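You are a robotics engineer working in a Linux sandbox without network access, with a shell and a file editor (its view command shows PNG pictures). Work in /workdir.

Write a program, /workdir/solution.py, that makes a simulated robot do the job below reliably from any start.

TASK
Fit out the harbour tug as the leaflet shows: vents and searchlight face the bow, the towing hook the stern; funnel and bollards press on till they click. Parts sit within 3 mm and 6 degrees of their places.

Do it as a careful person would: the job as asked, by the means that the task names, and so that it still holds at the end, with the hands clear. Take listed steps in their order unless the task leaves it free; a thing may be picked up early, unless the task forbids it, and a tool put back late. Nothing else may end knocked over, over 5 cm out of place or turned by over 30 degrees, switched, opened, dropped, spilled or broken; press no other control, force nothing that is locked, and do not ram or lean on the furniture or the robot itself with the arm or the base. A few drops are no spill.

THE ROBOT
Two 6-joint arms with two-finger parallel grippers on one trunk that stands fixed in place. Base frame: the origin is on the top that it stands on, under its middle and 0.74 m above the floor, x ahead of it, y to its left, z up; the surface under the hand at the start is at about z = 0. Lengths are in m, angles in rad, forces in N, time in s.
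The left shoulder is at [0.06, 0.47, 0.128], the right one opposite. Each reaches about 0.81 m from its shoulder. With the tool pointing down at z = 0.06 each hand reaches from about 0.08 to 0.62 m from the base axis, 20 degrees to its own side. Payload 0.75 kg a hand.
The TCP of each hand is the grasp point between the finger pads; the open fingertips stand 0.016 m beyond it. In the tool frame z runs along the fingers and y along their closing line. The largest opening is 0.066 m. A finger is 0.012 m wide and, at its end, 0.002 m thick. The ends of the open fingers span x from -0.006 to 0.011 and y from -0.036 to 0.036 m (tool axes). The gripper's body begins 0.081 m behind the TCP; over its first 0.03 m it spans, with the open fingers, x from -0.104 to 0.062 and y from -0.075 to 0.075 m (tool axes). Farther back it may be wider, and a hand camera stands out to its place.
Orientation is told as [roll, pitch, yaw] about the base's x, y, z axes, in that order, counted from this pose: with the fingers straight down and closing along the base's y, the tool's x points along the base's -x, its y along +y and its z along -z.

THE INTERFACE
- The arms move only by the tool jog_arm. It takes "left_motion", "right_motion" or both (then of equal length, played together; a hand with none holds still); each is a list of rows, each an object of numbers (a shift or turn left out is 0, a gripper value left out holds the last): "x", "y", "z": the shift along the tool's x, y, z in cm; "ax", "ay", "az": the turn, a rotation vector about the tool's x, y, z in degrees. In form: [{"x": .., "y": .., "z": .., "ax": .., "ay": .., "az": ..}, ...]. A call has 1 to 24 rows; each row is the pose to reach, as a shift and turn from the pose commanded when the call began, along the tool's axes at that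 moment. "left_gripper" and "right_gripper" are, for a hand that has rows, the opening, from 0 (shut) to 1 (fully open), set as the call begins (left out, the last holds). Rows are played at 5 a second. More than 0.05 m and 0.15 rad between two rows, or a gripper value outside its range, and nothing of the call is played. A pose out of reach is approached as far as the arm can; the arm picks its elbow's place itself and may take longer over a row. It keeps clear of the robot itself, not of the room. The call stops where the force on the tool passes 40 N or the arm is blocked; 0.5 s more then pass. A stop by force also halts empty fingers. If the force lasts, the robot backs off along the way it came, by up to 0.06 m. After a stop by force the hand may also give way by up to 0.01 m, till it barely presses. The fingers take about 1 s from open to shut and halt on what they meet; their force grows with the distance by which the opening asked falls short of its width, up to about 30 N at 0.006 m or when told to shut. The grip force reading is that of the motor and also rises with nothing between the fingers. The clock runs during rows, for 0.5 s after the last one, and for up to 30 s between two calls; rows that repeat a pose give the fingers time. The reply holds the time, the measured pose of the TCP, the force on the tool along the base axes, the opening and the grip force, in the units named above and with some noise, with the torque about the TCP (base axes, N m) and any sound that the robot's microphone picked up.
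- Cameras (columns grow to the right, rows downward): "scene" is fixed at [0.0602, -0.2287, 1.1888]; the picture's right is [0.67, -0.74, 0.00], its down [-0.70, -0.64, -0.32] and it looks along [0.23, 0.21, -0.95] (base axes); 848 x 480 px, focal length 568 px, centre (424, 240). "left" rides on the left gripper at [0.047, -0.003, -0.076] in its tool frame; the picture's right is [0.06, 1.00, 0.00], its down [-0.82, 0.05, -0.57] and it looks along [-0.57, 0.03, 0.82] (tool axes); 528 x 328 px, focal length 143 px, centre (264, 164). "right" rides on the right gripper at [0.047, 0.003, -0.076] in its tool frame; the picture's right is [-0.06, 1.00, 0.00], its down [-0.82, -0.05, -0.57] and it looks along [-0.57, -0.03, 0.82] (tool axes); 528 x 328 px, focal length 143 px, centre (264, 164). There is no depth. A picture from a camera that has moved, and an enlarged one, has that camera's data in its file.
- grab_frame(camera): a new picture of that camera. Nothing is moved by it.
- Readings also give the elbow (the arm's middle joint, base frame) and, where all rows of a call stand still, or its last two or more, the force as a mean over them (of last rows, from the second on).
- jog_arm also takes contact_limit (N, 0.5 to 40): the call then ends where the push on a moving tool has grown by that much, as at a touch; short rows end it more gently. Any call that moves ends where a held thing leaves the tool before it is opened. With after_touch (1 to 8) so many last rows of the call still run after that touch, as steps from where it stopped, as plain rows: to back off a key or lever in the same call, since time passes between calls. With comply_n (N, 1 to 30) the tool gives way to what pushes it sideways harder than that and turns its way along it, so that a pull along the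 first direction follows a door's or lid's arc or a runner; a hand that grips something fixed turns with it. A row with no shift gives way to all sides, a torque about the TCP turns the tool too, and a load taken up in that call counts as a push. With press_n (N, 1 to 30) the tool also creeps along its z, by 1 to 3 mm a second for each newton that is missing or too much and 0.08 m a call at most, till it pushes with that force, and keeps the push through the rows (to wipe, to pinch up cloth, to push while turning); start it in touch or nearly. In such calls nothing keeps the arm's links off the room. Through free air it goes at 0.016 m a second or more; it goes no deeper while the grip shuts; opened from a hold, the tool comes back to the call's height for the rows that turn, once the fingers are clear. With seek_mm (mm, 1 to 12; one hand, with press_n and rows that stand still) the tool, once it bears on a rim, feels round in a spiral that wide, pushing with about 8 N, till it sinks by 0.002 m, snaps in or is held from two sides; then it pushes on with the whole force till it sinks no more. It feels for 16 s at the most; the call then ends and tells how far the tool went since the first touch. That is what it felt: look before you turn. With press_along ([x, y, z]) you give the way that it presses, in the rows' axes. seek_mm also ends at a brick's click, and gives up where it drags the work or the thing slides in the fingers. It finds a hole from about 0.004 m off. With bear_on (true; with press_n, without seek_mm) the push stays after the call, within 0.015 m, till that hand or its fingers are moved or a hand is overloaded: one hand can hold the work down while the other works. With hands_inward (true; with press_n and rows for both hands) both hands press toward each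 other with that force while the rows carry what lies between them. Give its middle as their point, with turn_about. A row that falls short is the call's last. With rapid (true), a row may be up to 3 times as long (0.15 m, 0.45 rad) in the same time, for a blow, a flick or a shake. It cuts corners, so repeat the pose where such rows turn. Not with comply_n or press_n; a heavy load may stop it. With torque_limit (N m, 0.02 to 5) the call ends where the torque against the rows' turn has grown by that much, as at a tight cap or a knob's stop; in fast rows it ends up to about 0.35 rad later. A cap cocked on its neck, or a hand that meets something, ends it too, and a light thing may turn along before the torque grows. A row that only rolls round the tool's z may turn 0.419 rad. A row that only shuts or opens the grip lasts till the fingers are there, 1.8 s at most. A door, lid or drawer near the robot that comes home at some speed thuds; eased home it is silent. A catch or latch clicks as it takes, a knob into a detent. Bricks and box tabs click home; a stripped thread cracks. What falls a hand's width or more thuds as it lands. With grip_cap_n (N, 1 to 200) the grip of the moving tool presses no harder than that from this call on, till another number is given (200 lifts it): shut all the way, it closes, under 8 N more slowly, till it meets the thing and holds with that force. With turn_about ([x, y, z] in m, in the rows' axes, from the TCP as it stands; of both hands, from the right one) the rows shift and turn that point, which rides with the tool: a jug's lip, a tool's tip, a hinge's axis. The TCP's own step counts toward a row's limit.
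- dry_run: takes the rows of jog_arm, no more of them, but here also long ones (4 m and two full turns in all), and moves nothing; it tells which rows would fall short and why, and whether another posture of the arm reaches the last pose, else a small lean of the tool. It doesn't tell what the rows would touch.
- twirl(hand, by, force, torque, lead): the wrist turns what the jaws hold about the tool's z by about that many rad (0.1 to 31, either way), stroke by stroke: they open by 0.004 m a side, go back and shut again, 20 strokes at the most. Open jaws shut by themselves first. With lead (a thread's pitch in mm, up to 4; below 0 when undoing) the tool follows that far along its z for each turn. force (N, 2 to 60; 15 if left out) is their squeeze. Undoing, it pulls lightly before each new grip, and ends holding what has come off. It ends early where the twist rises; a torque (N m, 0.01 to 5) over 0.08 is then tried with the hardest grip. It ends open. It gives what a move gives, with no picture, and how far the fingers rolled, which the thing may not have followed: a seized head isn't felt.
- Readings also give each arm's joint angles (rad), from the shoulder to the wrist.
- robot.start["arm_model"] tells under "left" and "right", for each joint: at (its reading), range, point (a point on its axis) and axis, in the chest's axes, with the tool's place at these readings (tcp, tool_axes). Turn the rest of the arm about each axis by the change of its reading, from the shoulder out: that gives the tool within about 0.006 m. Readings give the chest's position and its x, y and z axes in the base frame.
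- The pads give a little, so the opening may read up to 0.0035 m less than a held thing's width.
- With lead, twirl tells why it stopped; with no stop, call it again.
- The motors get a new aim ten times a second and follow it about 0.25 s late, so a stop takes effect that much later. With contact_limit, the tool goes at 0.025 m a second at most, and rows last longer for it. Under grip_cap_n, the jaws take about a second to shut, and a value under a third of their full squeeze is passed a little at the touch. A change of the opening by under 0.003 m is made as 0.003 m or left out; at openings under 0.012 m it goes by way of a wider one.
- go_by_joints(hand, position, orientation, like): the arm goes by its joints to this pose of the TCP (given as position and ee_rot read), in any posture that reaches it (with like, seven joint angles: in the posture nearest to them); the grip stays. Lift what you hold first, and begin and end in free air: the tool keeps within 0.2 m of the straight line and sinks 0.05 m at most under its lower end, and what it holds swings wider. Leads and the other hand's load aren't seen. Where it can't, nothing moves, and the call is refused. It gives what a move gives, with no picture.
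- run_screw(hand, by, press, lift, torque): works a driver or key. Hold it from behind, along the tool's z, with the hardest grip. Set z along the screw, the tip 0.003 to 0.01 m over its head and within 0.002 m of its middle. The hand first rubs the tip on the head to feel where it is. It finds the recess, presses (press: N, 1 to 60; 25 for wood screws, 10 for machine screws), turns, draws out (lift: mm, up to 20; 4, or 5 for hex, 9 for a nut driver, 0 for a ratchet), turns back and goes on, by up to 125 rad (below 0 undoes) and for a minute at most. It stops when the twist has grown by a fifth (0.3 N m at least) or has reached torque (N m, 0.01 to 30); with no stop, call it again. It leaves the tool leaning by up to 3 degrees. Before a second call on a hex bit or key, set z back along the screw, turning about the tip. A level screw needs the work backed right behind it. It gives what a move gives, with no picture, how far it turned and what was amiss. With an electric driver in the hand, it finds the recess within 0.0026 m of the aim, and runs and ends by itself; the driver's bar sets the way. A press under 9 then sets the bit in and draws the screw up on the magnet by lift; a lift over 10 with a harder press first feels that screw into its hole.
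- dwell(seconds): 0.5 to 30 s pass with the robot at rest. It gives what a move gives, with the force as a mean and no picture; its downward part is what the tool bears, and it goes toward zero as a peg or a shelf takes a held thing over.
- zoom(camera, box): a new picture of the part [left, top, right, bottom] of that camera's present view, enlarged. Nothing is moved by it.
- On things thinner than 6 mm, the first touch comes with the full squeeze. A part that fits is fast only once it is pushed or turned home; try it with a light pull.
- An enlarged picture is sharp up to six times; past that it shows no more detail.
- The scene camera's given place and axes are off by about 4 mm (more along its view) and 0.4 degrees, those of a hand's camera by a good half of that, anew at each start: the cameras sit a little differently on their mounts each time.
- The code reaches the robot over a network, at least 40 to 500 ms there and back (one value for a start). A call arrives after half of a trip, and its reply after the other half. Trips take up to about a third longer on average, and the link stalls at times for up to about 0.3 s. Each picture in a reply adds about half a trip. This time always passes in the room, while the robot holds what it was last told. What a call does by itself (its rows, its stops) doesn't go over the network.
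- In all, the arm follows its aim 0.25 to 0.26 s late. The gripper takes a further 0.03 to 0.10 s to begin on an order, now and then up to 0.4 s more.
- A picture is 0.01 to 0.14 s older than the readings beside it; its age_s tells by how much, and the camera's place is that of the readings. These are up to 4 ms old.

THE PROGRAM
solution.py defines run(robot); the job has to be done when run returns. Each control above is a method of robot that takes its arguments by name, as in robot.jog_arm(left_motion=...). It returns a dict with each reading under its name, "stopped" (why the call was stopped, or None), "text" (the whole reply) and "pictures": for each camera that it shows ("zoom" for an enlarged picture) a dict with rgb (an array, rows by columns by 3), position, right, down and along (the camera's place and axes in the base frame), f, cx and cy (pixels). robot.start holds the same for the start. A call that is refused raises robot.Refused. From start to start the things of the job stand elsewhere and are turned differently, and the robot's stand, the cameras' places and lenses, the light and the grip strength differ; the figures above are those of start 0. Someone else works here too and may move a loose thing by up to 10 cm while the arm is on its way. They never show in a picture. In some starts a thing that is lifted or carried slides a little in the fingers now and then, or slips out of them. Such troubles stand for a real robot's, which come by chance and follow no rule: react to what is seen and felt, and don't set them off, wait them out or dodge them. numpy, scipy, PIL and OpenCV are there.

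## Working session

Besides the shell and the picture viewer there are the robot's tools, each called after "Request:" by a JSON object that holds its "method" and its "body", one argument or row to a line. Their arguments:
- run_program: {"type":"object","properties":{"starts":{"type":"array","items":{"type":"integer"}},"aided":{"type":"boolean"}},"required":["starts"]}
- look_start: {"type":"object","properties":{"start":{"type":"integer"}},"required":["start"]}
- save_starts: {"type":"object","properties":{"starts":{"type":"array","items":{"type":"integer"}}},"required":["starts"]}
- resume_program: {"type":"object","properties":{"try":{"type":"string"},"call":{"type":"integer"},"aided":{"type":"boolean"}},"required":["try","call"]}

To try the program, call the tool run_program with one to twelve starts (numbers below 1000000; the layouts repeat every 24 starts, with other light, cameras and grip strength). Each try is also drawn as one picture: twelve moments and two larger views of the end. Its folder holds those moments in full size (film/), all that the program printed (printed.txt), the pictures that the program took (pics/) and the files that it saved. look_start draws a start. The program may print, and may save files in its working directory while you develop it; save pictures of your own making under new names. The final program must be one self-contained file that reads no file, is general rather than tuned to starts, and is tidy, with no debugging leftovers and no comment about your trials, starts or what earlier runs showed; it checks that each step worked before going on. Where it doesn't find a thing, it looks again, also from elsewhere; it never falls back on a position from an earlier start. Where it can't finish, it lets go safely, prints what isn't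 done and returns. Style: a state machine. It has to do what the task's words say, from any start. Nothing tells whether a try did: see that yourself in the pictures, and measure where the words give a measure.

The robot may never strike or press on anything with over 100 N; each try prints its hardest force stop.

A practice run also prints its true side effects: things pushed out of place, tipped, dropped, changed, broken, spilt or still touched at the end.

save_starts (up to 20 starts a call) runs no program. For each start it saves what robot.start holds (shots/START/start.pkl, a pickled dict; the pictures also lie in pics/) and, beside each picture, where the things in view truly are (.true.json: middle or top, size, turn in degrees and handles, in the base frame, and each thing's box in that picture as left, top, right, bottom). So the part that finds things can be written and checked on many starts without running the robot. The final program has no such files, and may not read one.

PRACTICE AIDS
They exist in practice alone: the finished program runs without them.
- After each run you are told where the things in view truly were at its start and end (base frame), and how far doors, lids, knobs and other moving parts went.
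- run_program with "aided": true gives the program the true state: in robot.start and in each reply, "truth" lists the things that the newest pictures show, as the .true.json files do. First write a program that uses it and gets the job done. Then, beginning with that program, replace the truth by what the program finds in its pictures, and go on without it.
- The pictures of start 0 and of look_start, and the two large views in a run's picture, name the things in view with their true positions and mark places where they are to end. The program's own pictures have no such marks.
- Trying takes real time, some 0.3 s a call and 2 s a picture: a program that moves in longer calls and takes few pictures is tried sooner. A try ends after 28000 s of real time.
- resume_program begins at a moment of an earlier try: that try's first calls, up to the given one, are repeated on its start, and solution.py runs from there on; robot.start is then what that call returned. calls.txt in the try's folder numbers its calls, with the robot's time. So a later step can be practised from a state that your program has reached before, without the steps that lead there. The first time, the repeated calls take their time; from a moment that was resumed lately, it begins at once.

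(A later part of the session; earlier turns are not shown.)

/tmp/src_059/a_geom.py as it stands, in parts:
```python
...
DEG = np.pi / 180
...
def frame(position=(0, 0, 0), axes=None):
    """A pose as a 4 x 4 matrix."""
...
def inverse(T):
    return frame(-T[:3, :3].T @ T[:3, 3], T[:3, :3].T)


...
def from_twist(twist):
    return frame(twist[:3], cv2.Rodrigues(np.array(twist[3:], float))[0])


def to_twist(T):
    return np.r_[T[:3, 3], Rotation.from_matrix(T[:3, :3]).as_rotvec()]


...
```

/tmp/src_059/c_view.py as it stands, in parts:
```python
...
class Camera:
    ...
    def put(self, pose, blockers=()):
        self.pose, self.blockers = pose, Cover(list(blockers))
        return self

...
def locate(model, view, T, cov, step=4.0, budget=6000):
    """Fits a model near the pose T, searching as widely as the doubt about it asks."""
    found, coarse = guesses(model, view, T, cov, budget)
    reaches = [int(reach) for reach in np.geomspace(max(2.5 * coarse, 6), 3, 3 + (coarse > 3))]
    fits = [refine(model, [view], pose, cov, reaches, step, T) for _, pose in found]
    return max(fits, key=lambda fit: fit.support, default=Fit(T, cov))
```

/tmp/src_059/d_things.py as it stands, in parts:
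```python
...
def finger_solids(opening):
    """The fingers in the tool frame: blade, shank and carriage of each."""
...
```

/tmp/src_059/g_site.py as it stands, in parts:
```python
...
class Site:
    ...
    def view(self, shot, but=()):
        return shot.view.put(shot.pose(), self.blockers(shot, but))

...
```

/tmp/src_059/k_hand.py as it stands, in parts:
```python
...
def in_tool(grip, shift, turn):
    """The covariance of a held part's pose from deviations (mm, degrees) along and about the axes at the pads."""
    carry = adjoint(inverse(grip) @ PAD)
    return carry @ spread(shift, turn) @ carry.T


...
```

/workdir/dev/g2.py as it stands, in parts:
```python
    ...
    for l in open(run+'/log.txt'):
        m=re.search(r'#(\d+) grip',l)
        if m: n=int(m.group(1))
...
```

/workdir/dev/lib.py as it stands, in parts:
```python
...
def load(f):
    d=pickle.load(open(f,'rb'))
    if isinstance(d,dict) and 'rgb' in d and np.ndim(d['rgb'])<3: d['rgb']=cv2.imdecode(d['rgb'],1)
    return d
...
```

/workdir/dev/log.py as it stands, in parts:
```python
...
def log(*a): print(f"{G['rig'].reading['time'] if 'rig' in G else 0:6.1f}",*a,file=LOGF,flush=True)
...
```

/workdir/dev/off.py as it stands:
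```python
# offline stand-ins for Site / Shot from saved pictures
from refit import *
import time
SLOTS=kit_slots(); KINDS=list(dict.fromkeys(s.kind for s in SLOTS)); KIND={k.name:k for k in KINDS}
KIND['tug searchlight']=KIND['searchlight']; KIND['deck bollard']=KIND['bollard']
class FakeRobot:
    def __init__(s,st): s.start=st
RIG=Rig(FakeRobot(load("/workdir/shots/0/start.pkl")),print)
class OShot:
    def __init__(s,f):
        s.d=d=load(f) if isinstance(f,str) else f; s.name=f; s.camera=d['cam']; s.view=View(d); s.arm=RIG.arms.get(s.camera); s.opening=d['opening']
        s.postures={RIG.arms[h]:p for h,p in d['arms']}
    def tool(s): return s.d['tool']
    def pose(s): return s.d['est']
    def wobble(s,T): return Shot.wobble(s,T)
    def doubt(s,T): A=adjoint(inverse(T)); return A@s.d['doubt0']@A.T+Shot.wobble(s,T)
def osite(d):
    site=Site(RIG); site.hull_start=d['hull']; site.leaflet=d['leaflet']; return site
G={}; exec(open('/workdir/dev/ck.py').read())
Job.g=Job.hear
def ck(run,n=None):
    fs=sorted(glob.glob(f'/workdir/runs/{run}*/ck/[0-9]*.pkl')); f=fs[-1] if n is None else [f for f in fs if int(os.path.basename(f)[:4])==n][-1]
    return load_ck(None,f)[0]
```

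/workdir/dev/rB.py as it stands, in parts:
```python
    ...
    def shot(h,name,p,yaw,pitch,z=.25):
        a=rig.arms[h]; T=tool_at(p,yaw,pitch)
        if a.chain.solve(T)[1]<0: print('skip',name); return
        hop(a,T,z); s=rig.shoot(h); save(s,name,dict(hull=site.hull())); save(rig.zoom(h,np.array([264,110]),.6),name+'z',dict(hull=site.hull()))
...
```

View /workdir/t1.png

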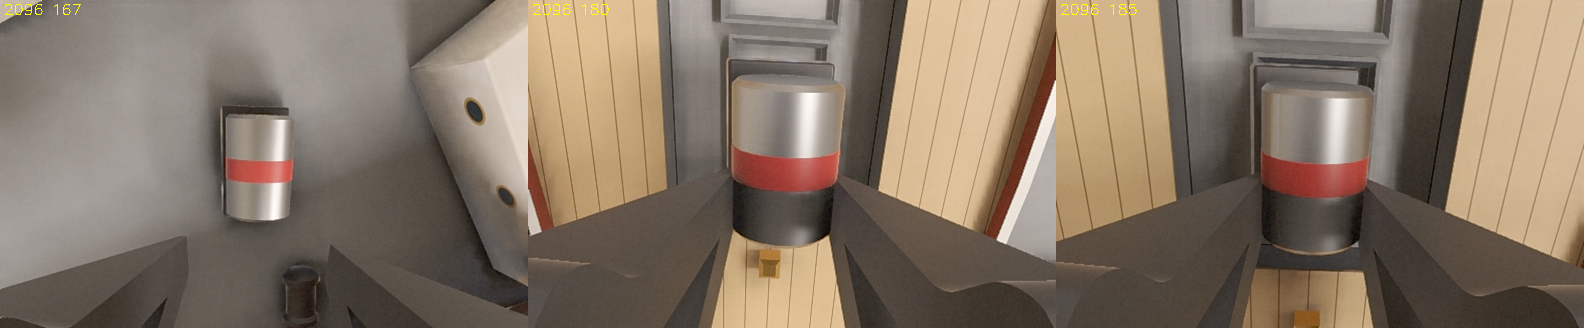

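```bash
cd /workdir && for r in runs/0[2-5]*/log.txt; do n=$(grep -c "TRY drive motor False" $r); s=$(grep " pick @.*drive motor" $r | sed 's/.*motor//' | cut -c1-62 | tr '\n' ';'); echo "$n $r $s"; done | grep -v "^0 .*sk0|[^;]*;$" | awk '$2>"runs/024"' | cut -c1-220; grep -n "leeway" src/[e-y]*.py; grep -n "^class Stance" -A125 src/j_plan.py
```

```text
0 runs/024_start0/log.txt 
0 runs/024_start1/log.txt 
0 runs/024_start10/log.txt 
0 runs/024_start11/log.txt 
0 runs/024_start2/log.txt 
0 runs/024_start3/log.txt 
1 runs/024_start4/log.txt 
0 runs/024_start5/log.txt 
0 runs/024_start6/log.txt 
0 runs/024_start7/log.txt 
0 runs/024_start8/log.txt 
0 runs/024_start9/log.txt 
0 runs/025_start24/log.txt 
0 runs/025_start25/log.txt 
0 runs/025_start26/log.txt 
0 runs/025_start27/log.txt 
0 runs/025_start28/log.txt 
11 runs/025_start29/log.txt 
0 runs/025_start30/log.txt 
0 runs/025_start31/log.txt 
18 runs/025_start32/log.txt 
0 runs/025_start33/log.txt 
0 runs/025_start34/log.txt 
0 runs/025_start35/log.txt 
14 runs/026_start12/log.txt 
0 runs/026_start13/log.txt 
0 runs/026_start14/log.txt 
0 runs/026_start15/log.txt 
1 runs/026_start16/log.txt 
0 runs/026_start17/log.txt 
0 runs/026_start18/log.txt 
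0 runs/026_start19/log.txt 
0 runs/026_start20/log.txt 
0 runs/026_start21/log.txt 
0 runs/026_start22/log.txt 
0 runs/026_start23/log.txt 
13 runs/027_start36/log.txt 
0 runs/027_start37/log.txt 
0 runs/027_start38/log.txt 
0 runs/027_start42/log.txt 
0 runs/027_start43/log.txt 
2 runs/027_start44/log.txt 
0 runs/027_start45/log.txt 
0 runs/027_start46/log.txt 
0 runs/027_start47/log.txt 
0 runs/027_start51/log.txt 
1 runs/027_start54/log.txt 
0 runs/027_start57/log.txt 
0 runs/028_start48/log.txt 
0 runs/028_start49/log.txt 
0 runs/028_start50/log.txt 
0 runs/028_start52/log.txt 
0 runs/028_start55/log.txt 
0 runs/028_start58/log.txt 
0 runs/028_start59/log.txt 
0 runs/028_start66/log.txt 
0 runs/028_start69/log.txt 
0 runs/028_start70/log.txt 
0 runs/028_start71/log.txt 
0 runs/028_start81/log.txt 
0 runs/029_start39/log.txt 
0 runs/029_start40/log.txt 
0 runs/029_start41/log.txt 
0 runs/029_start53/log.txt 
0 runs/029_start56/log.txt 
18 runs/029_start60/log.txt 
0 runs/029_start61/log.txt 
0 runs/029_start62/log.txt 
0 runs/029_start72/log.txt 
0 runs/029_start73/log.txt 
0 runs/029_start79/log.txt 
0 runs/029_start93/log.txt 
0 runs/030_start1002/log.txt 
0 runs/030_start1003/log.txt 
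0 runs/030_start1004/log.txt 
0 runs/030_start1006/log.txt 
0 runs/030_start1007/log.txt 
0 runs/030_start1010/log.txt 
0 runs/030_start1011/log.txt 
0 runs/030_start1012/log.txt 
0 runs/030_start1014/log.txt 
0 runs/030_start1017/log.txt 
0 runs/030_start1018/log.txt 
0 runs/030_start1019/log.txt 
12 runs/031_start1020/log.txt 
0 runs/031_start1021/log.txt 
0 runs/031_start1022/log.txt 
0 runs/031_start1023/log.txt 
0 runs/031_start1024/log.txt 
0 runs/031_start1025/log.txt 
0 runs/031_start1029/log.txt 
0 runs/031_start1032/log.txt 
0 runs/031_start1033/log.txt 
0 runs/031_start1037/log.txt 
0 runs/031_start1039/log.txt 
0 runs/031_start1040/log.txt 
0 runs/032_start1022/log.txt 
0 runs/033_start1022/log.txt 
0 runs/034_start1041/log.txt 
0 runs/034_start1042/log.txt 
0 runs/034_start1043/log.txt 
0 runs/034_start1050/log.txt 
0 runs/034_start1051/log.txt 
0 runs/034_start1052/log.txt 
0 runs/034_start1054/log.txt 
0 runs/034_start1055/log.txt 
0 runs/034_start1058/log.txt 
0 runs/034_start1059/log.txt 
0 runs/034_start1060/log.txt 
0 runs/034_start1062/log.txt 
0 runs/035_start2016/log.txt 
0 runs/035_start2017/log.txt 
0 runs/035_start2018/log.txt 
0 runs/035_start2019/log.txt 
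0 runs/035_start2020/log.txt 
0 runs/035_start2021/log.txt 
0 runs/035_start2022/log.txt 
0 runs/035_start2023/log.txt 
2 runs/035_start2024/log.txt 
0 runs/035_start2025/log.txt 
0 runs/035_start2026/log.txt 
0 runs/035_start2027/log.txt 
0 runs/036_start3006/log.txt 
0 runs/036_start3009/log.txt 
0 runs/036_start3013/log.txt 
0 runs/036_start3014/log.txt 
0 runs/036_start3022/log.txt 
0 runs/036_start3023/log.txt 
0 runs/038_start2035/log.txt 
0 runs/047_start2053/log.txt 
0 runs/047_start2054/log.txt 
1 runs/048_start2053/log.txt 
0 runs/048_start3013/log.txt 
0 runs/048_start3037/log.txt 
1 runs/048_start3061/log.txt 
0 runs/048_start3085/log.txt 
0 runs/048_start3109/log.txt 
1 runs/049_start3037/log.txt 
0 runs/049_start3061/log.txt 
1 runs/049_start3085/log.txt 
0 runs/049_start3109/log.txt 
0 runs/049_start3133/log.txt 
0 runs/049_start3157/log.txt 
0 runs/050_start3009/log.txt 
0 runs/050_start3014/log.txt 
0 runs/050_start3022/log.txt 
0 runs/050_start3033/log.txt 
0 runs/050_start3038/log.txt 
0 runs/050_start3046/log.txt 
1 runs/050_start3057/log.txt 
0 runs/050_start3062/log.txt 
0 runs/050_start3070/log.txt 
0 runs/050_start3081/log.txt 
0 runs/050_start3086/log.txt 
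0 runs/050_start3094/log.txt 
0 runs/051_start3006/log.txt 
1 runs/051_start3012/log.txt 
0 runs/051_start3017/log.txt 
0 runs/051_start3021/log.txt 
0 runs/051_start3023/log.txt 
0 runs/051_start3030/log.txt 
9 runs/051_start3036/log.txt 
0 runs/051_start3047/log.txt 
0 runs/051_start3105/log.txt 
0 runs/051_start3129/log.txt 
0 runs/051_start3181/log.txt 
0 runs/051_start3205/log.txt 
0 runs/052_start2021/log.txt 
0 runs/052_start2024/log.txt 
0 runs/052_start3030/log.txt 
0 runs/052_start3070/log.txt 
0 runs/052_start3181/log.txt 
0 runs/052_start3205/log.txt 
0 runs/052_start3217/log.txt 
0 runs/052_start3218/log.txt 
0 runs/052_start3219/log.txt 
0 runs/052_start3220/log.txt 
0 runs/052_start3223/log.txt 
1 runs/052_start3226/log.txt 
0 runs/054_start3241/log.txt 
0 runs/054_start3242/log.txt 
0 runs/055_start3243/log.txt 
0 runs/055_start3244/log.txt 
0 runs/055_start3245/log.txt 
0 runs/055_start3246/log.txt 
1 runs/056_start3247/log.txt 
0 runs/056_start3248/log.txt 
0 runs/056_start3249/log.txt 
0 runs/056_start3250/log.txt 
0 runs/056_start3251/log.txt 
13 runs/056_start3252/log.txt 
1 runs/056_start3253/log.txt 
0 runs/056_start3254/log.txt 
0 runs/056_start3255/log.txt 
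1 runs/056_start3256/log.txt 
0 runs/056_start3257/log.txt 
0 runs/056_start3258/log.txt 
1 runs/057_start3272/log.txt 
0 runs/057_start3275/log.txt 
3 runs/057_start3276/log.txt 
1 runs/057_start3279/log.txt 
0 runs/058_start3275/log.txt 
1 runs/058_start3299/log.txt 
src/j_plan.py:166:            costs[self.kind.leeways[:, None] < np.linalg.norm(SKEW_ANGLES[:self.skews], axis=1)] = np.inf
50:class Stance:
51-    """A pose in which a part is to be taken or left; it is seated if it fits into something there."""
52-
53-    def __init__(self, room, kind, pose, seated=False, askew=False):
54-        self.room, self.kind, self.pose, self.seated, self.known = room, kind, pose, seated, {}
55-        self.skews, self.weight = len(SKEWS) if askew else 1, 1.5 if seated else 1.0
56-
57-    def own_room(self, tools, opening, pose=None):
58-        """The least room between the hand and the part itself at each of the tool's poses."""
59-        model, tools = self.kind.model, inverse(self.pose if pose is None else pose) @ tools
60-        room = model.cover.distance(carried(tools, hand_at(opening)), 0.02).reshape(len(tools), -1) - 0.5 * HAND_ROOM
61-        if self.kind.slender:
62-            fingers = Cover([(solid, np.eye(4)) for solid in finger_solids(opening) + HAND_BODY])
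63-            room = np.c_[room, fingers.distance(carried(np.linalg.inv(tools), model.points), 0.02).reshape(len(tools), -1)]
64-        return room.min(1)
65-
66-    def reachable(self, arm, tool, shifts):
67-        tools = frames(tool[:3, 3] + shifts, tool[:3, :3])
68-        postures, slack = arm.chain.solve(tools)
69-        return tools, np.where(slack > 0, self.room.for_links(arm, postures), -1)
70-
71-    def leads_out(self, arm, tool, opening, load=None):
72-        """Whether the arm can rise into free air from a tool pose."""
73-        q = arm.chain.solve(tool)[0]
74-        return any(True for _ in Router(self.room, arm, [q], opening, load, 0.006).ways_up(q, 0.25))
75-
76-    def way_empty(self, arm, tool, opening):
77-        """The least room on the way that frees the open hand, and its shift."""
78-        best = (LEAST_ROOM, None)
79-        for way in (-tool[:3, 2], UP, unit(UP - tool[:3, 2]))[:3 if tool[2, 2] > -0.99 else 1]:
80-            for length in (0.045, 0.03, 0.07, 0.1, 0.13):
81-                tools, links = self.reachable(arm, tool, np.outer(np.linspace(0, length, 9)[1:], way))
82-                own = self.own_room(tools, opening)
83-                room = min(links.min(), self.room.for_hand(tools, opening).min(), own.min() + 3 * MM)
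84-                if room <= best[0] and length < 0.04:
85-                    break
86-                if room > best[0] and own[-1] > 0.009 and self.leads_out(arm, tools[-1], opening):
87-                    best = (room, length * way)
88-                    break
89-            if best[0] > 5 * MM:
90-                break
91-        return best
92-
93-    def way_loaded(self, arm, tool, grip, width):
94-        """The shifts that lift the part clear, sideways first if it lies under or hard by something."""
95-        sideways = [[reach * rot_z(turn)[:, 0] + 3 * MM * UP] for reach in (0.012, 0.025, 0.045)
96-                    for turn in np.arange(8) * np.pi / 4]
97-        held = tool @ grip
98-        start = self.room.for_load(held[None], self.kind.model, floor=False)[0]
99-        for first in [[]] + sideways * (not self.seated):
100-            corners = [0 * UP] + first + [sum(first) + (self.kind.entry * self.seated + 0.025) * UP]
101-            shifts = np.concatenate([np.linspace(a, b, 5)[1:] for a, b in zip(corners, corners[1:])])
102-            rooms = self.room.for_load(frames(held[:3, 3] + shifts, held[:3, :3]), self.kind.model, floor=False)
103-            if not self.seated and (rooms < np.minimum(start - 0.5 * MM + 0.1 * np.linalg.norm(shifts, axis=1), 3 * MM)).any():
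104-                continue
105-            tools, links = self.reachable(arm, tool, shifts)
106-            if min(links.min(), self.room.for_hand(tools, width).min()) > LEAST_ROOM and self.leads_out(
107-                    arm, tools[-1], width, (self.kind.model, grip)):
108-                return corners[1:]
109-        return None
110-
111-    def blindness(self, arm, tool):
112-        """The cost of other things hiding the part's foot from the hand's camera, just before the part goes in."""
113-        points, lift = self.kind.model.points, (self.kind.entry + 0.02) * UP
114-        foot = apply(self.pose, points[points[:, 2] < 5 * MM][::4]) + lift
115-        return END_ON * self.room.cover.hides(foot, apply(tool, arm.lens()[:3, 3]) + lift).mean()
116-
117-    def access(self, arm, tool, grip, width):
118-        """The best way for a hand to get at the part from a tool pose, to hold it with a grip, or None."""
119-        least = max(girth(self.kind.model, inverse(tool) @ self.pose), width)
120-        if not arm.load and (least > FULL_OPENING - 4 * MM or self.own_room(np.eye(4)[None], width + 3.2 * MM, grip)[0] < 0):
121-            return None
122-        if self.seated and self.room.for_hand(tool[None], width)[0] < 0:
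123-            return None
124-        spares = np.r_[22 * MM, SPARE_OPENINGS] if self.kind.slender and not self.seated else SPARE_OPENINGS
125-        openings, best, loaded = np.unique(np.clip(least + spares, 0.013, FULL_OPENING))[::-1], None, None
126-        blind = self.blindness(arm, tool) if self.seated else 0.0
127-        for opening in openings:
128-            cost = (openings[0] - opening) / (0.57 * spares[0]) + blind
129-            shanks_shut = np.where(HAND_ROOM > 0, width, opening)
130-            room = min(self.room.for_hand(tool[None], spread_by)[0] for spread_by in (opening, shanks_shut))
131-            if room < LEAST_ROOM or best and best.cost <= cost + tightness(room):
132-                continue
133-            on_the_way, empty = self.way_empty(arm, tool, opening)
134-            loaded = loaded or empty is not None and self.way_loaded(arm, tool, grip, width)
135-            if loaded is None:
136-                return None
137-            cost += tightness(min(room, on_the_way)) + 1.5 * (len(loaded or ()) > 1)
138-            if empty is not None and (not best or cost < best.cost):
139-                best = Access(arm, tool, grip, opening, empty, loaded, cost)
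140-        return best
141-
142-    def best_access(self, arm, tools, grips, width, extras=0.0, bounds=None):
143-        """The best access from any of some tool poses, which have extra costs and are known to cost their bounds."""
144-        costs, best = strain(arm, tools) + extras, None
145-        bounds = costs if bounds is None else bounds
146-        for k in np.argsort(bounds)[:min(np.isfinite(bounds).sum(), 10)]:
147-            if best and best.cost <= bounds[k] + 0.3:
148-                break
149-            access = self.access(arm, tools[k], grips[k], width)
150-            if access:
151-                access.cost += costs[k]
152-                best = access if not best or access.cost < best.cost else best
153-        return best
154-
155-    def access_with(self, arm, grip, width):
156-        """The best access for a part that is held already."""
157-        tools = self.pose @ self.kind.equals @ inverse(grip)
158-        return self.best_access(arm, tools, [grip] * len(tools), width)
159-
160-    def bounds(self, arm):
161-        """The least that each grasp can cost at each skew, by a rough check."""
162-        if arm not in self.known:
163-            tools = self.pose @ self.kind.grasps[:, None] @ SKEWS[:self.skews]
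164-            costs = strain(arm, tools) + SKEW_COSTS[:self.skews]
165-            costs[self.seated & (self.kind.costs >= MAKESHIFT)] = np.inf
166-            costs[self.kind.leeways[:, None] < np.linalg.norm(SKEW_ANGLES[:self.skews], axis=1)] = np.inf
167-            near = np.isfinite(costs)
168-            openings = np.broadcast_to(self.kind.widths[:, None], near.shape)[near] + SPARE_OPENINGS[-1]
169-            rooms = self.room.roughly_for_hand(tools[near], np.minimum(openings, FULL_OPENING))
170-            costs[near] += np.where(rooms > LEAST_ROOM, tightness(rooms), np.inf)
171-            self.known[arm] = costs
172-        return self.known[arm]
173-
174-    def family_bounds(self, arm):
175-        """For each grasp that heads a family, the least that any grasp in it can cost."""
```

```bash
cd /workdir && for r in runs/0[3-5]*/log.txt; do n=$(grep -c "TRY drive motor False" $r); s=$(grep " approach @.*drive motor" $r | sed 's/.*motor//' | cut -c1-58 | uniq | tr '\n' ';'); echo "$n $(echo $r | cut -d/ -f2) $s"; done | grep  "sk[1-9]\|^[2-9]\|^[0-9][0-9]" | grep -v " 04[789]_\| 05[457]_" | cut -c1-200; sed -n 1,49p src/j_plan.py; sed -n 174,262p src/j_plan.py; grep -n "pinch(" src/[e-y]*.py
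```

```text
12 031_start1020  right w21 [34d o27 c9.3 sk32|30d o14 c1.0] seat [468.  -2; right w21 [34d o27 c3.5 sk32|30d o14 c1.0] seat [469.  -1; right w21 [15d o14 c0.3 sk0|15d o14 c0.4] seat [  30. -16;
0 035_start2016  left w21 [7d o14 c0.7 sk0|7d o14 c0.1] seat [307. 297.  1; left w21 [1d o14 c0.1 sk0|0d o14 c0.0] seat [310. 308.  1; left w30 [43d o24 c6.0 side sk16|43d o16 c1.7] stage [345; left w
2 035_start2024  left w21 [11d o14 c2.6 sk8|7d o14 c0.1] seat [514.  42.  ;
1 050_start3057  left w21 [8d o14 c1.6 side sk0|7d o14 c0.1] seat [393. 23; left w21 [39d o7 c5.1 sk16|37d o14 c1.2] seat [441. 162. ;
1 051_start3012  right w21 [34d o27 c9.6 sk32|30d o14 c1.0] seat [467.  -1;
9 051_start3036  left w21 [25d o27 c10.8 sk37|7d o14 c0.1] seat [467.  -0.; left w21 [0d o14 c0.0 sk0|0d o14 c0.0] seat [ 90. 160.  1; left w21 [0d o14 c0.0 sk0|0d o14 c0.0] seat [ 70. 157.  1;
0 056_start3248  left w21 [11d o14 c2.6 sk8|7d o14 c0.1] seat [513.  40.  ; left w21 [0d o14 c0.0 sk0|0d o14 c0.0] seat [493. 113.  1;
13 056_start3252  left w21 [25d o27 c10.9 sk37|8d o14 c0.1] seat [467.  -1.; left w21 [0d o14 c0.0 sk0|0d o14 c0.0] seat [ 90. 160.  1;

# ---------------------------------------------------------------- choosing grasps

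LEAST_ROOM = -1.5 * MM
SPARE_OPENINGS = np.array([14, 9, 5.5]) * MM
PAD, TIPS = frame([PAD_MIDDLE * MM, 0, 12 * MM]), np.array([PAD_MIDDLE, 0, FINGERTIP]) * MM
# Where room is short the hand may stand askew to a part, which then turns in line with the pads as they close.
SKEW_ANGLES = np.array([(roll, twist) for roll in (0, 8, -8, 16, -16, 24, -24) for twist in (0, 14, -14, 28, -28)]) * DEG
SKEWS = PAD @ frames(np.zeros(3), spin(0, SKEW_ANGLES[:, 0]) @ spin(2, SKEW_ANGLES[:, 1])) @ inverse(PAD)
SKEW_COSTS = np.abs(SKEW_ANGLES) @ [9.0, 4.0] + np.maximum(np.abs(SKEW_ANGLES) - 20 * DEG, 0) @ [12.0, 12.0]
STAGING_COST, EASY_COST, HARD_COST, HOPELESS_COST = 3.0, 3.0, 8.5, 30.0
SHOVE_LEANS, SHOVE_CENTIMETRES = (0, 0.25, *np.arange(0.45, 1.0, 0.08)), (2, 3, 4, 7, 10)


def strain(arm, tools):
    """How awkward tool poses are for an arm; infinite where it can't take them."""
    higher = tools.copy()
    higher[..., 2, 3] += 0.035
    slack = np.minimum(arm.chain.solve(tools)[1], arm.chain.solve(higher)[1])
    lean = np.arccos(np.clip(-tools[..., 2, 2], -1, 1))
    lowest = (tools[..., 2, :3] @ HAND_CORNERS.T).min(-1) + tools[..., 2, 3]
    reach = np.linalg.norm(tools[..., :2, 3] - arm.chain.base[:2, 3], axis=-1)
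    cost = 0.6 * lean + 2 * lean ** 2 + 8 * np.maximum(0.25 - slack, 0) + 10 * np.maximum(reach - 0.56, 0)
    for failed in arm.shunned:
        near = np.linalg.norm(tools[..., :3, 3] - failed[:3, 3], axis=-1) < 0.025
        cost = cost + 2.5 * near * np.exp(8 * ((tools[..., :3, :3] * failed[:3, :3]).sum((-1, -2)) - 3))
    return np.where((slack > 0.02) & (lean < 95 * DEG) & (lowest > 0.008), cost, np.inf)


def tightness(room):
    return (np.maximum(6 * MM - room, 0) / (3 * MM)) ** 2


def girth(model, T):
    """The opening at which the finger blades just clear a part that has the pose T in the tool frame."""
    x, y, z = apply(T, model.points).T / MM
    back = FINGERTIP - z
    between = (back > -1) & (back < 35) & (np.abs(x - PAD_MIDDLE + 0.08 * back) < 6 + 0.28 * back)
    return 2 * (np.abs(y) - 0.1 * np.maximum(back, 0))[between].max(initial=0) * MM


class Access:
    """How a hand gets at a part: the tool's pose, the opening, and shifts that lead away empty and loaded."""

    def __init__(self, arm, tool, grip, opening, empty, loaded, cost):
        self.arm, self.tool, self.grip, self.opening = arm, tool, grip, opening
        self.empty, self.loaded, self.cost = empty, loaded, cost


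    def family_bounds(self, arm):
        """For each grasp that heads a family, the least that any grasp in it can cost."""
        bounds = np.full(len(self.kind.grasps), np.inf)
        np.minimum.at(bounds, self.kind.families, self.weight * self.bounds(arm).min(1))
        return bounds

    def family_access(self, arm, family):
        if (arm, family) not in self.known:
            members = self.kind.families == family
            grasps = self.kind.grasps[members]
            self.known[arm, family] = self.best_access(
                arm, (self.pose @ grasps[:, None] @ SKEWS[:self.skews]).reshape(-1, 4, 4),
                np.repeat(np.linalg.inv(grasps), self.skews, 0), self.kind.widths[family],
                np.tile(SKEW_COSTS[:self.skews], len(grasps)), self.bounds(arm)[members].ravel())
        return self.known[arm, family]


class Move:
    """One pick and place with a grasp of a certain family."""

    def __init__(self, thing, target, family, take, leave):
        self.thing, self.target, self.take, self.leave = thing, target, take, leave
        self.arm, self.width = take.arm, thing.kind.widths[family]
        self.worst_leave = leave.cost + 2 * EASY_COST / target.weight
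        self.cost = thing.kind.costs[family] + take.cost + target.weight * leave.cost


def by_cost(arms, stances, most):
    """Arms and families of grasps, in the order of the least that they can cost at all of some stances."""
    bounds = np.array([sum(stance.family_bounds(arm) for stance in stances) + stances[0].kind.costs for arm in arms])
    for index in np.argsort(bounds, axis=None)[:min(most, np.isfinite(bounds).sum())]:
        yield bounds.flat[index], arms[index // bounds.shape[1]], index % bounds.shape[1]


def best_move(arms, thing, source, target, limit=np.inf):
    """The cheapest move between two stances that costs less than the limit, or None."""
    best = None
    for bound, arm, family in by_cost(arms, (source, target), 80):
        if bound >= (best.cost - 0.3 if best else limit):
            break
        take = source.family_access(arm, family)
        leave = take and target.family_access(arm, family)
        move = leave and Move(thing, target, family, take, leave)
        if move and move.cost < (best.cost if best else limit):
            best = move
    return best


def workable(arms, stance, count):
    """Some arms and families of grasps that can get at a stance, with their costs, the cheapest first."""
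    found = []
    for bound, arm, family in by_cost(arms, [stance], 120):
        if len(found) >= count and bound > min(entry[0] for entry in found) - 0.3:
            break
        access = stance.family_access(arm, family)
        if access:
            found.append((access.cost + stance.kind.costs[family], arm, family))
    return sorted(found, key=lambda entry: entry[0])[:count]


def least_cost(arms, stance):
    return min((cost for cost, _, _ in workable(arms, stance, 1)), default=np.inf)


def source_of(site, thing, gone=(), until=None):
    """A part's stance where it is, maybe with others gone or at a slot's turn, with skewed grasps if no plain one is easy."""
    room, lodged = Room(site.solids([thing, *gone], until)), site.lodged(thing)
    square = Stance(room, thing.kind, thing.pose, lodged)
    return square if least_cost(site.arms, square) < EASY_COST else Stance(room, thing.kind, thing.pose, lodged, True)


def cost_to_take(site, thing, gone=(), until=None):
    return least_cost(site.arms, source_of(site, thing, gone, until))


def free_places(site, thing, keep_clear):
    """Some places spread over the open table where a part could be left, and what speaks against each."""
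    places = np.stack(np.meshgrid(np.arange(0.03, 0.53, 0.02), np.arange(-0.42, 0.43, 0.02), [0.0]), -1).reshape(-1, 3)
    hull, cover = site.hull()[:3, 3], Cover(site.solids([thing]) + list(keep_clear))
    places = places[(places[:, 0] < hull[0] + 0.05) | (np.abs(places[:, 1] - hull[1]) > 0.25)]
    radius = np.linalg.norm(thing.model.size[:2]) / 2
    spare = np.min([cover.distance(places + z * UP, radius + 0.08) for z in (0.012, 0.04, 0.07)], 0) - radius
    costs = np.where(spare > 0.012, 25 * (0.08 - spare) + np.linalg.norm(places - thing.middle(), axis=1), np.inf)
    reach = np.linalg.norm([places - arm.chain.base[:3, 3] for arm in site.arms], axis=2).min(0)
    costs += 30 * np.maximum(reach - 0.47, 0)
    found = []
    while len(found) < 10 and np.isfinite(costs.min()):
        found.append((costs.min(), places[costs.argmin()]))
        costs[np.linalg.norm(places - found[-1][1], axis=1) < 0.09] = np.inf
```

```bash
cd /workdir && cat > dev/x6.py <<'EOF'
# missed tries after square and skewed grasps, by kind and width
import re,glob,numpy as np,collections
R=collections.defaultdict(list)
for f in sorted(glob.glob('/workdir/runs/0[3-6]*/log.txt')):
    if int(f.split('/')[3][:3]) in (54,55,57,58): continue
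    cur=None; last=None
    for l in open(f):
        m=re.search(r' approach @\d+ (.*?) (left|right) w(\d+) .*? sk(\d+)\|.*?\] (seat|stage)',l)
        if m: last=m
        if 'grasp True' in l and last:
            cur=[0,0,int(last[4]),f.split('/')[3]]; R[last[1],last[3],int(last[4])>4].append(cur)
        if ' TRY ' in l and cur: cur['True' in l]+=1
for k in sorted(R):
    a=[c for c in R[k] if c[0]+c[1]]
    if a: print(k,len(a),'mean misses %.2f'%np.mean([c[0] for c in a]), [(c[2],c[0]) for c in a][:16] if k[2] else [c[0] for c in a if c[0]>3])
EOF
python3 dev/x6.py; grep -n "def searchlight" -A7 src/d_things.py; grep -n "def lifeboat" -A12 src/d_things.py; grep -n "def from_twist" -A4 src/a_geom.py; grep -n "def to_twist" -A4 src/a_geom.py; grep -n "grasp(\|Move(" src/*.py dev/log.py
```

```text
('anchor winch', '22', False) 5 mean misses 1.00 []
('anchor winch', '28', False) 91 mean misses 0.41 [4]
('anchor winch', '28', True) 1 mean misses 0.00 [(8, 0)]
('ballast weight', '26', False) 111 mean misses 0.38 [6, 7]
('battery pack', '19', False) 109 mean misses 0.39 [18, 8, 6]
('battery pack', '35', False) 3 mean misses 0.00 []
('bollard', '12', False) 401 mean misses 0.58 [6, 6, 5, 12, 7, 13, 6, 12, 17, 18, 6, 18, 19]
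('bollard', '12', True) 1 mean misses 18.00 [(37, 18)]
('cowl vent', '13', False) 169 mean misses 0.20 []
('cowl vent', '13', True) 12 mean misses 0.25 [(16, 0), (8, 0), (16, 0), (14, 2), (8, 0), (8, 0), (16, 0), (16, 0), (16, 0), (16, 0), (16, 0), (8, 1)]
('cowl vent', '9', False) 10 mean misses 1.10 [6]
('cowl vent', '9', True) 4 mean misses 0.25 [(14, 0), (28, 1), (14, 0), (14, 0)]
('deckhouse', '58', False) 90 mean misses 0.18 []
('deckhouse', '58', True) 8 mean misses 0.25 [(16, 1), (8, 0), (8, 0), (8, 1), (8, 0), (8, 0), (16, 0), (8, 0)]
('drive motor', '21', False) 101 mean misses 0.07 []
('drive motor', '21', True) 6 mean misses 6.33 [(32, 12), (8, 2), (16, 1), (32, 1), (37, 9), (37, 13)]
('drive motor', '30', False) 7 mean misses 0.14 []
('engine casing', '58', False) 114 mean misses 0.25 []
('engine casing', '58', True) 2 mean misses 0.50 [(8, 0), (8, 1)]
('funnel', '32', False) 95 mean misses 0.46 [4, 7, 4, 4, 10]
('funnel', '32', True) 3 mean misses 0.00 [(14, 0), (14, 0), (14, 0)]
('lifeboat', '25', False) 90 mean misses 0.06 []
('lifeboat', '25', True) 10 mean misses 5.30 [(16, 6), (8, 11), (16, 1), (8, 3), (16, 3), (8, 12), (16, 1), (8, 13), (16, 3), (21, 0)]
('mast', '7', False) 102 mean misses 0.28 [14]
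('radio receiver', '22', False) 113 mean misses 0.14 [5]
('searchlight', '15', False) 78 mean misses 0.71 [11, 4, 6, 6, 4]
('searchlight', '16', False) 17 mean misses 0.35 []
('searchlight', '16', True) 4 mean misses 0.50 [(14, 0), (8, 0), (14, 1), (16, 1)]
('towing post', '14', False) 85 mean misses 0.26 []
('towing post', '14', True) 13 mean misses 0.69 [(8, 3), (24, 0), (8, 0), (8, 1), (24, 1), (24, 0), (24, 0), (8, 1), (24, 0), (8, 1), (24, 0), (16, 1), (16, 1)]
('wheelhouse', '44', False) 61 mean misses 0.15 []
('wheelhouse', '46', False) 37 mean misses 0.19 []
('wheelhouse roof', '50', False) 25 mean misses 0.72 [10, 4]
('wheelhouse roof', '54', False) 74 mean misses 0.53 [7, 4, 8, 4]
125:def searchlight(foot=12.2, height=12, diameter=14.95, drum=15, axle=18.5, lens=13.3):
126-    ends = [(-drum / 2, diameter - 2), (1 - drum / 2, diameter), (drum / 2 - 1, diameter), (drum / 2, diameter - 2)]
127-    return Model([block(foot, foot, 0, height, "brass", 0.6), turned(ends, "brass", place=along_x(axle), crease=0.3),
128-                  turned([(drum / 2 - 1, lens), (drum / 2 + 0.5, lens)], "lens", place=along_x(axle))])
129-
130-
131-def mast(foot=18, height=17, thick=7.5, thin=5.5, yard=99, yard_length=44, spar=3.5, ball=7.7, top=131.5):
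132-    round_off = [(top + ball / 2 * (np.sin(a) - 1), ball * np.cos(a)) for a in np.linspace(-1.3, 1.3, 5)]
154:def lifeboat(length=56, width=25.3, chock=36, chock_width=18, keel=11, keel_length=45, keel_width=19, bilge=15.3,
155-             bilge_length=52.2, bilge_width=24.2, sheer=22, ridge=26, ridge_length=36, ridge_width=4, fullness=0.8):
156-    def lofted(*rings):
157-        a = np.arange(24) * np.pi / 12
158-        x, y = np.cos(a) / 2, np.sign(np.sin(a)) * np.abs(np.sin(a)) ** fullness / 2
159-        return [np.c_[x * long, y * wide, np.full(24, z)] for z, long, wide in rings]
160-    gunwale = (sheer, length, width)
161-    return Model([block(chock, chock_width, 0, keel, "brown", 0.8),
162-                  Solid(lofted((keel, keel_length, keel_width), (bilge, bilge_length, bilge_width), gunwale), "rust", crease=0),
163-                  Solid(lofted(gunwale, (ridge, ridge_length, ridge_width)), "cream", crease=0)])
164-
165-
166-def funnel(diameter=32, band=34, band_top=46, height=62, bore=14.6):
83:def from_twist(twist):
84-    return frame(twist[:3], cv2.Rodrigues(np.array(twist[3:], float))[0])
85-
86-
87-def to_twist(T):
87:def to_twist(T):
88-    return np.r_[T[:3, 3], Rotation.from_matrix(T[:3, :3]).as_rotvec()]
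89-
90-
91-def gap(A, B):
src/j_plan.py:216:        move = leave and Move(thing, target, family, take, leave)
src/k_hand.py:54:def grasp(access, thing, width):
src/l_job.py:206:        if not grasp(take, thing, self.move.width):
```

```bash
cd /workdir && cat > dev/x7.py <<'EOF'
# predicted roll after a skewed grasp against the roll that the grip picture shows
from off import *
import re
for f in sorted(glob.glob('/workdir/runs/05[0126]*/log.txt')):
    run=f.split('/')[3]; last=None; want=None; n=None
    for l in open(f):
        m=re.search(r' approach @\d+ (.*?) (left|right) w(\d+) .*? sk(\d+)\|.*?\] (seat|stage)',l)
        if m: last=m
        if 'grasp True' in l and last: want=last if int(last[4])>4 and (last[1],last[3]) in (('lifeboat','25'),('drive motor','21')) else None
        m=re.search(r' align @(\d+)',l)
        if m: n=int(m[1])
        m=re.search(r'#(\d+) grip',l)
        if m and want:
            try: job=ck(run,n)
            except Exception as e: want=None; continue
            d=load(f'/workdir/runs/{run}/d/{int(m[1]):03d}_align.pkl'); shot=OShot(d); K=KIND[want[1]]
            g=job.thing.grip; found=inverse(job.move.take.tool)@job.thing.pose; pred=to_twist(inverse(g)@found)[3]/DEG
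            v=shot.view.put(shot.pose(),[(s,shot.tool()) for s in finger_solids(shot.opening)]); A=frame([0,0,.0205 if want[1]=='lifeboat' else .0174]); out=[]
            for roll in range(-28,29,4):
                gg=g@A@from_twist(np.r_[0,0,0,roll*DEG,0,0])@inverse(A)
                out.append((locate(K.model,v,shot.tool()@gg,in_tool(gg,(2,.5,2),(.3,4,.3)),3.,3000).support,roll))
            print(run,want[1],'pred %.0f'%pred,'best',max(out)[1],' '.join('%2.0f'%(100*s) for s,_ in out)); want=None
EOF
python3 dev/x7.py
```

```text
050_start3057 drive motor pred -15 best -16 55 58 57 64 59 56 56 56 56 58 57 55 55 54 54
051_start3012 drive motor pred 27 best 4 61 60 60 60 61 61 63 65 72 63 62 62 60 60 60
051_start3017 lifeboat pred -16 best -16 43 49 63 68 61 65 65 55 51 49 41 37 38 36 30
051_start3036 drive motor pred -27 best -24 62 77 63 68 67 65 67 65 63 61 60 61 62 58 57
056_start3251 lifeboat pred 8 best 4 32 36 36 36 47 63 67 70 72 71 69 61 44 36 34
056_start3252 drive motor pred -27 best -28 76 67 65 63 64 63 63 64 62 59 61 61 62 59 56
056_start3253 lifeboat pred -8 best -4 37 40 48 60 79 88 89 89 89 87 86 80 65 52 41
056_start3257 lifeboat pred -16 best -16 40 52 62 68 65 68 58 58 56 52 46 43 41 39 34
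056_start3258 lifeboat pred 21 best 12 29 33 38 34 33 36 40 42 50 73 83 63 46 40 30
```

```bash
cd /workdir && cat > dev/x8.py <<'EOF'
import re,glob,numpy as np,collections
S=collections.defaultdict(list); P=collections.defaultdict(list)
for f in sorted(glob.glob('/workdir/runs/0[3-6]*/log.txt')):
    if int(f.split('/')[3][:3]) in (54,55,57,58): continue
    mv=None
    for l in open(f):
        m=re.search(r'seated True (.*?) sup(\S+) .*? \[(.*?)\]',l)
        if m: S[m[1]].append(float(m[3].split()[2]))
        m=re.search(r' move \[(.*?)\]',l)
        if m: mv=np.array(m[1].split(),float)
        m=re.search(r'grasp True (drive motor|lifeboat|searchlight)',l)
        if m: P[m[1]].append(np.linalg.norm(mv[3:5]))
for k in sorted(S):
    a=np.array(S[k]); print(k,len(a),'z mean %.2f sd %.2f'%(a.mean(),a.std()),np.sort(a)[-6:])
for k in P: print(k,'hand tilt error at the grasp',np.median(P[k]).round(1),np.sort(P[k])[-6:].round(1))
EOF
python3 dev/x8.py; grep -n "def place_for_load" -A32 src/j_plan.py; grep -n "\.costs\b\|\.widths\b" src/*.py | grep -v "^src/j_plan"
```

```text
anchor winch 196 z mean -0.28 sd 0.31 [0.3 0.3 0.3 0.4 0.4 0.5]
ballast weight 222 z mean -0.23 sd 0.69 [0.8 0.8 0.8 0.9 0.9 1.5]
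battery pack 222 z mean 0.05 sd 0.37 [0.7 0.8 0.9 1.  1.  1.1]
bollard 1168 z mean 0.13 sd 0.45 [1.4 1.5 1.5 1.6 2.1 2.3]
cowl vent 392 z mean -0.27 sd 0.29 [0.4 0.4 0.4 0.4 0.4 0.5]
deckhouse 200 z mean 0.25 sd 0.31 [0.8 0.8 0.8 0.9 0.9 1. ]
drive motor 225 z mean 0.59 sd 0.26 [1.1 1.1 1.1 1.1 1.1 1.5]
engine casing 200 z mean 0.15 sd 0.36 [0.8 0.8 0.9 1.  1.1 1.3]
funnel 278 z mean 0.05 sd 0.55 [1.1 1.2 1.2 1.3 1.3 1.3]
lifeboat 196 z mean 0.17 sd 0.34 [0.9 1.  1.  1.1 1.2 1.4]
mast 198 z mean -0.17 sd 0.20 [0.1 0.1 0.1 0.1 0.2 0.4]
radio receiver 224 z mean -0.21 sd 0.31 [0.5 0.5 0.5 0.5 0.6 0.7]
searchlight 197 z mean -0.18 sd 0.44 [0.5 0.6 0.7 0.7 0.8 1.7]
towing post 197 z mean -0.08 sd 0.34 [0.8 0.8 0.8 0.9 0.9 1.7]
wheelhouse 196 z mean -0.31 sd 0.28 [0.2 0.2 0.2 0.3 0.3 0.3]
wheelhouse roof 202 z mean 0.05 sd 0.39 [0.7 0.7 0.7 0.8 0.8 0.8]
drive motor hand tilt error at the grasp 0.1 [0.3 0.4 0.4 0.4 0.4 0.4]
lifeboat hand tilt error at the grasp 0.1 [0.3 0.3 0.3 0.3 0.4 0.4]
searchlight hand tilt error at the grasp 0.2 [0.3 0.4 0.4 0.4 0.4 0.4]
383:def place_for_load(site, arm, width):
384-    """A stance on the open table, and its access, in which the part can be left that an arm holds; or None."""
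385-    thing, room = arm.load, Room(site.solids())
386-    places, hanging = free_places(site, thing, ()), frame(axes=DOWNWARD) @ thing.grip
387-    lowest = min(apply(hanging, thing.model.points)[:, 2].min(), -(FINGERTIP + 2) * MM)
388-    for rest in sorted(thing.kind.rests, key=lambda rest: -rest[2, 2]) + [shifted(hanging, -lowest * UP)]:
389-        poses = np.array([frame(place, turn) @ rest for _, place in places for turn in spin(2, np.arange(12) * np.pi / 6)])
390-        strains = strain(arm, poses[:, None] @ thing.kind.equals @ inverse(thing.grip)).min(1)
391-        costs = strains + np.repeat([cost for cost, _ in places], 12)
392-        for k in np.argsort(costs)[:min(8, (strains < 2 * EASY_COST).sum())]:
393-            stance = Stance(room, thing.kind, poses[k])
394-            access = stance.access_with(arm, thing.grip, width)
395-            if access:
396-                return stance, access
397-    return None
398-
399-
400-def way_back(site, move):
401-    """A stance, and its access, in which a held part goes back to where it was taken from."""
402-    take, grip = move.take, move.thing.grip
403-    return (Stance(Room(site.solids()), move.thing.kind, take.tool @ grip),
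404-            Access(take.arm, take.tool, grip, take.opening, take.empty, take.loaded, take.cost))
405-
406-
407-def pointing(tips, leans):
408-    """Tool poses that bring the shut fingertips to a point, in many turns at each of some leans."""
409-    twists = spin(2, np.arange(12) * np.pi / 6)
410-    axes = np.concatenate([rot_z(turn) @ rot_y(lean) @ rot_z(-turn) @ twists @ DOWNWARD for lean in leans
411-                           for turn in np.linspace(0, 2 * np.pi, max(int(90 * lean ** 2), 12) if lean else 1, endpoint=False)])
412-    return frames(tips - axes @ TIPS, axes)
413-
414-
415-def rough_cost(room, arm, tools, opening=0.0):
src/d_with_kit.py:60:        self.grasps, self.widths, self.costs, self.leeways = map(np.concatenate, (grasps, widths, costs, leeways))
src/d_with_kit.py:61:        self.costs += min(end_on / 8, END_ON) * (np.abs(self.grasps[:, 2, :3] @ LENS_TO_PADS) > np.cos(end_on * DEG))
```

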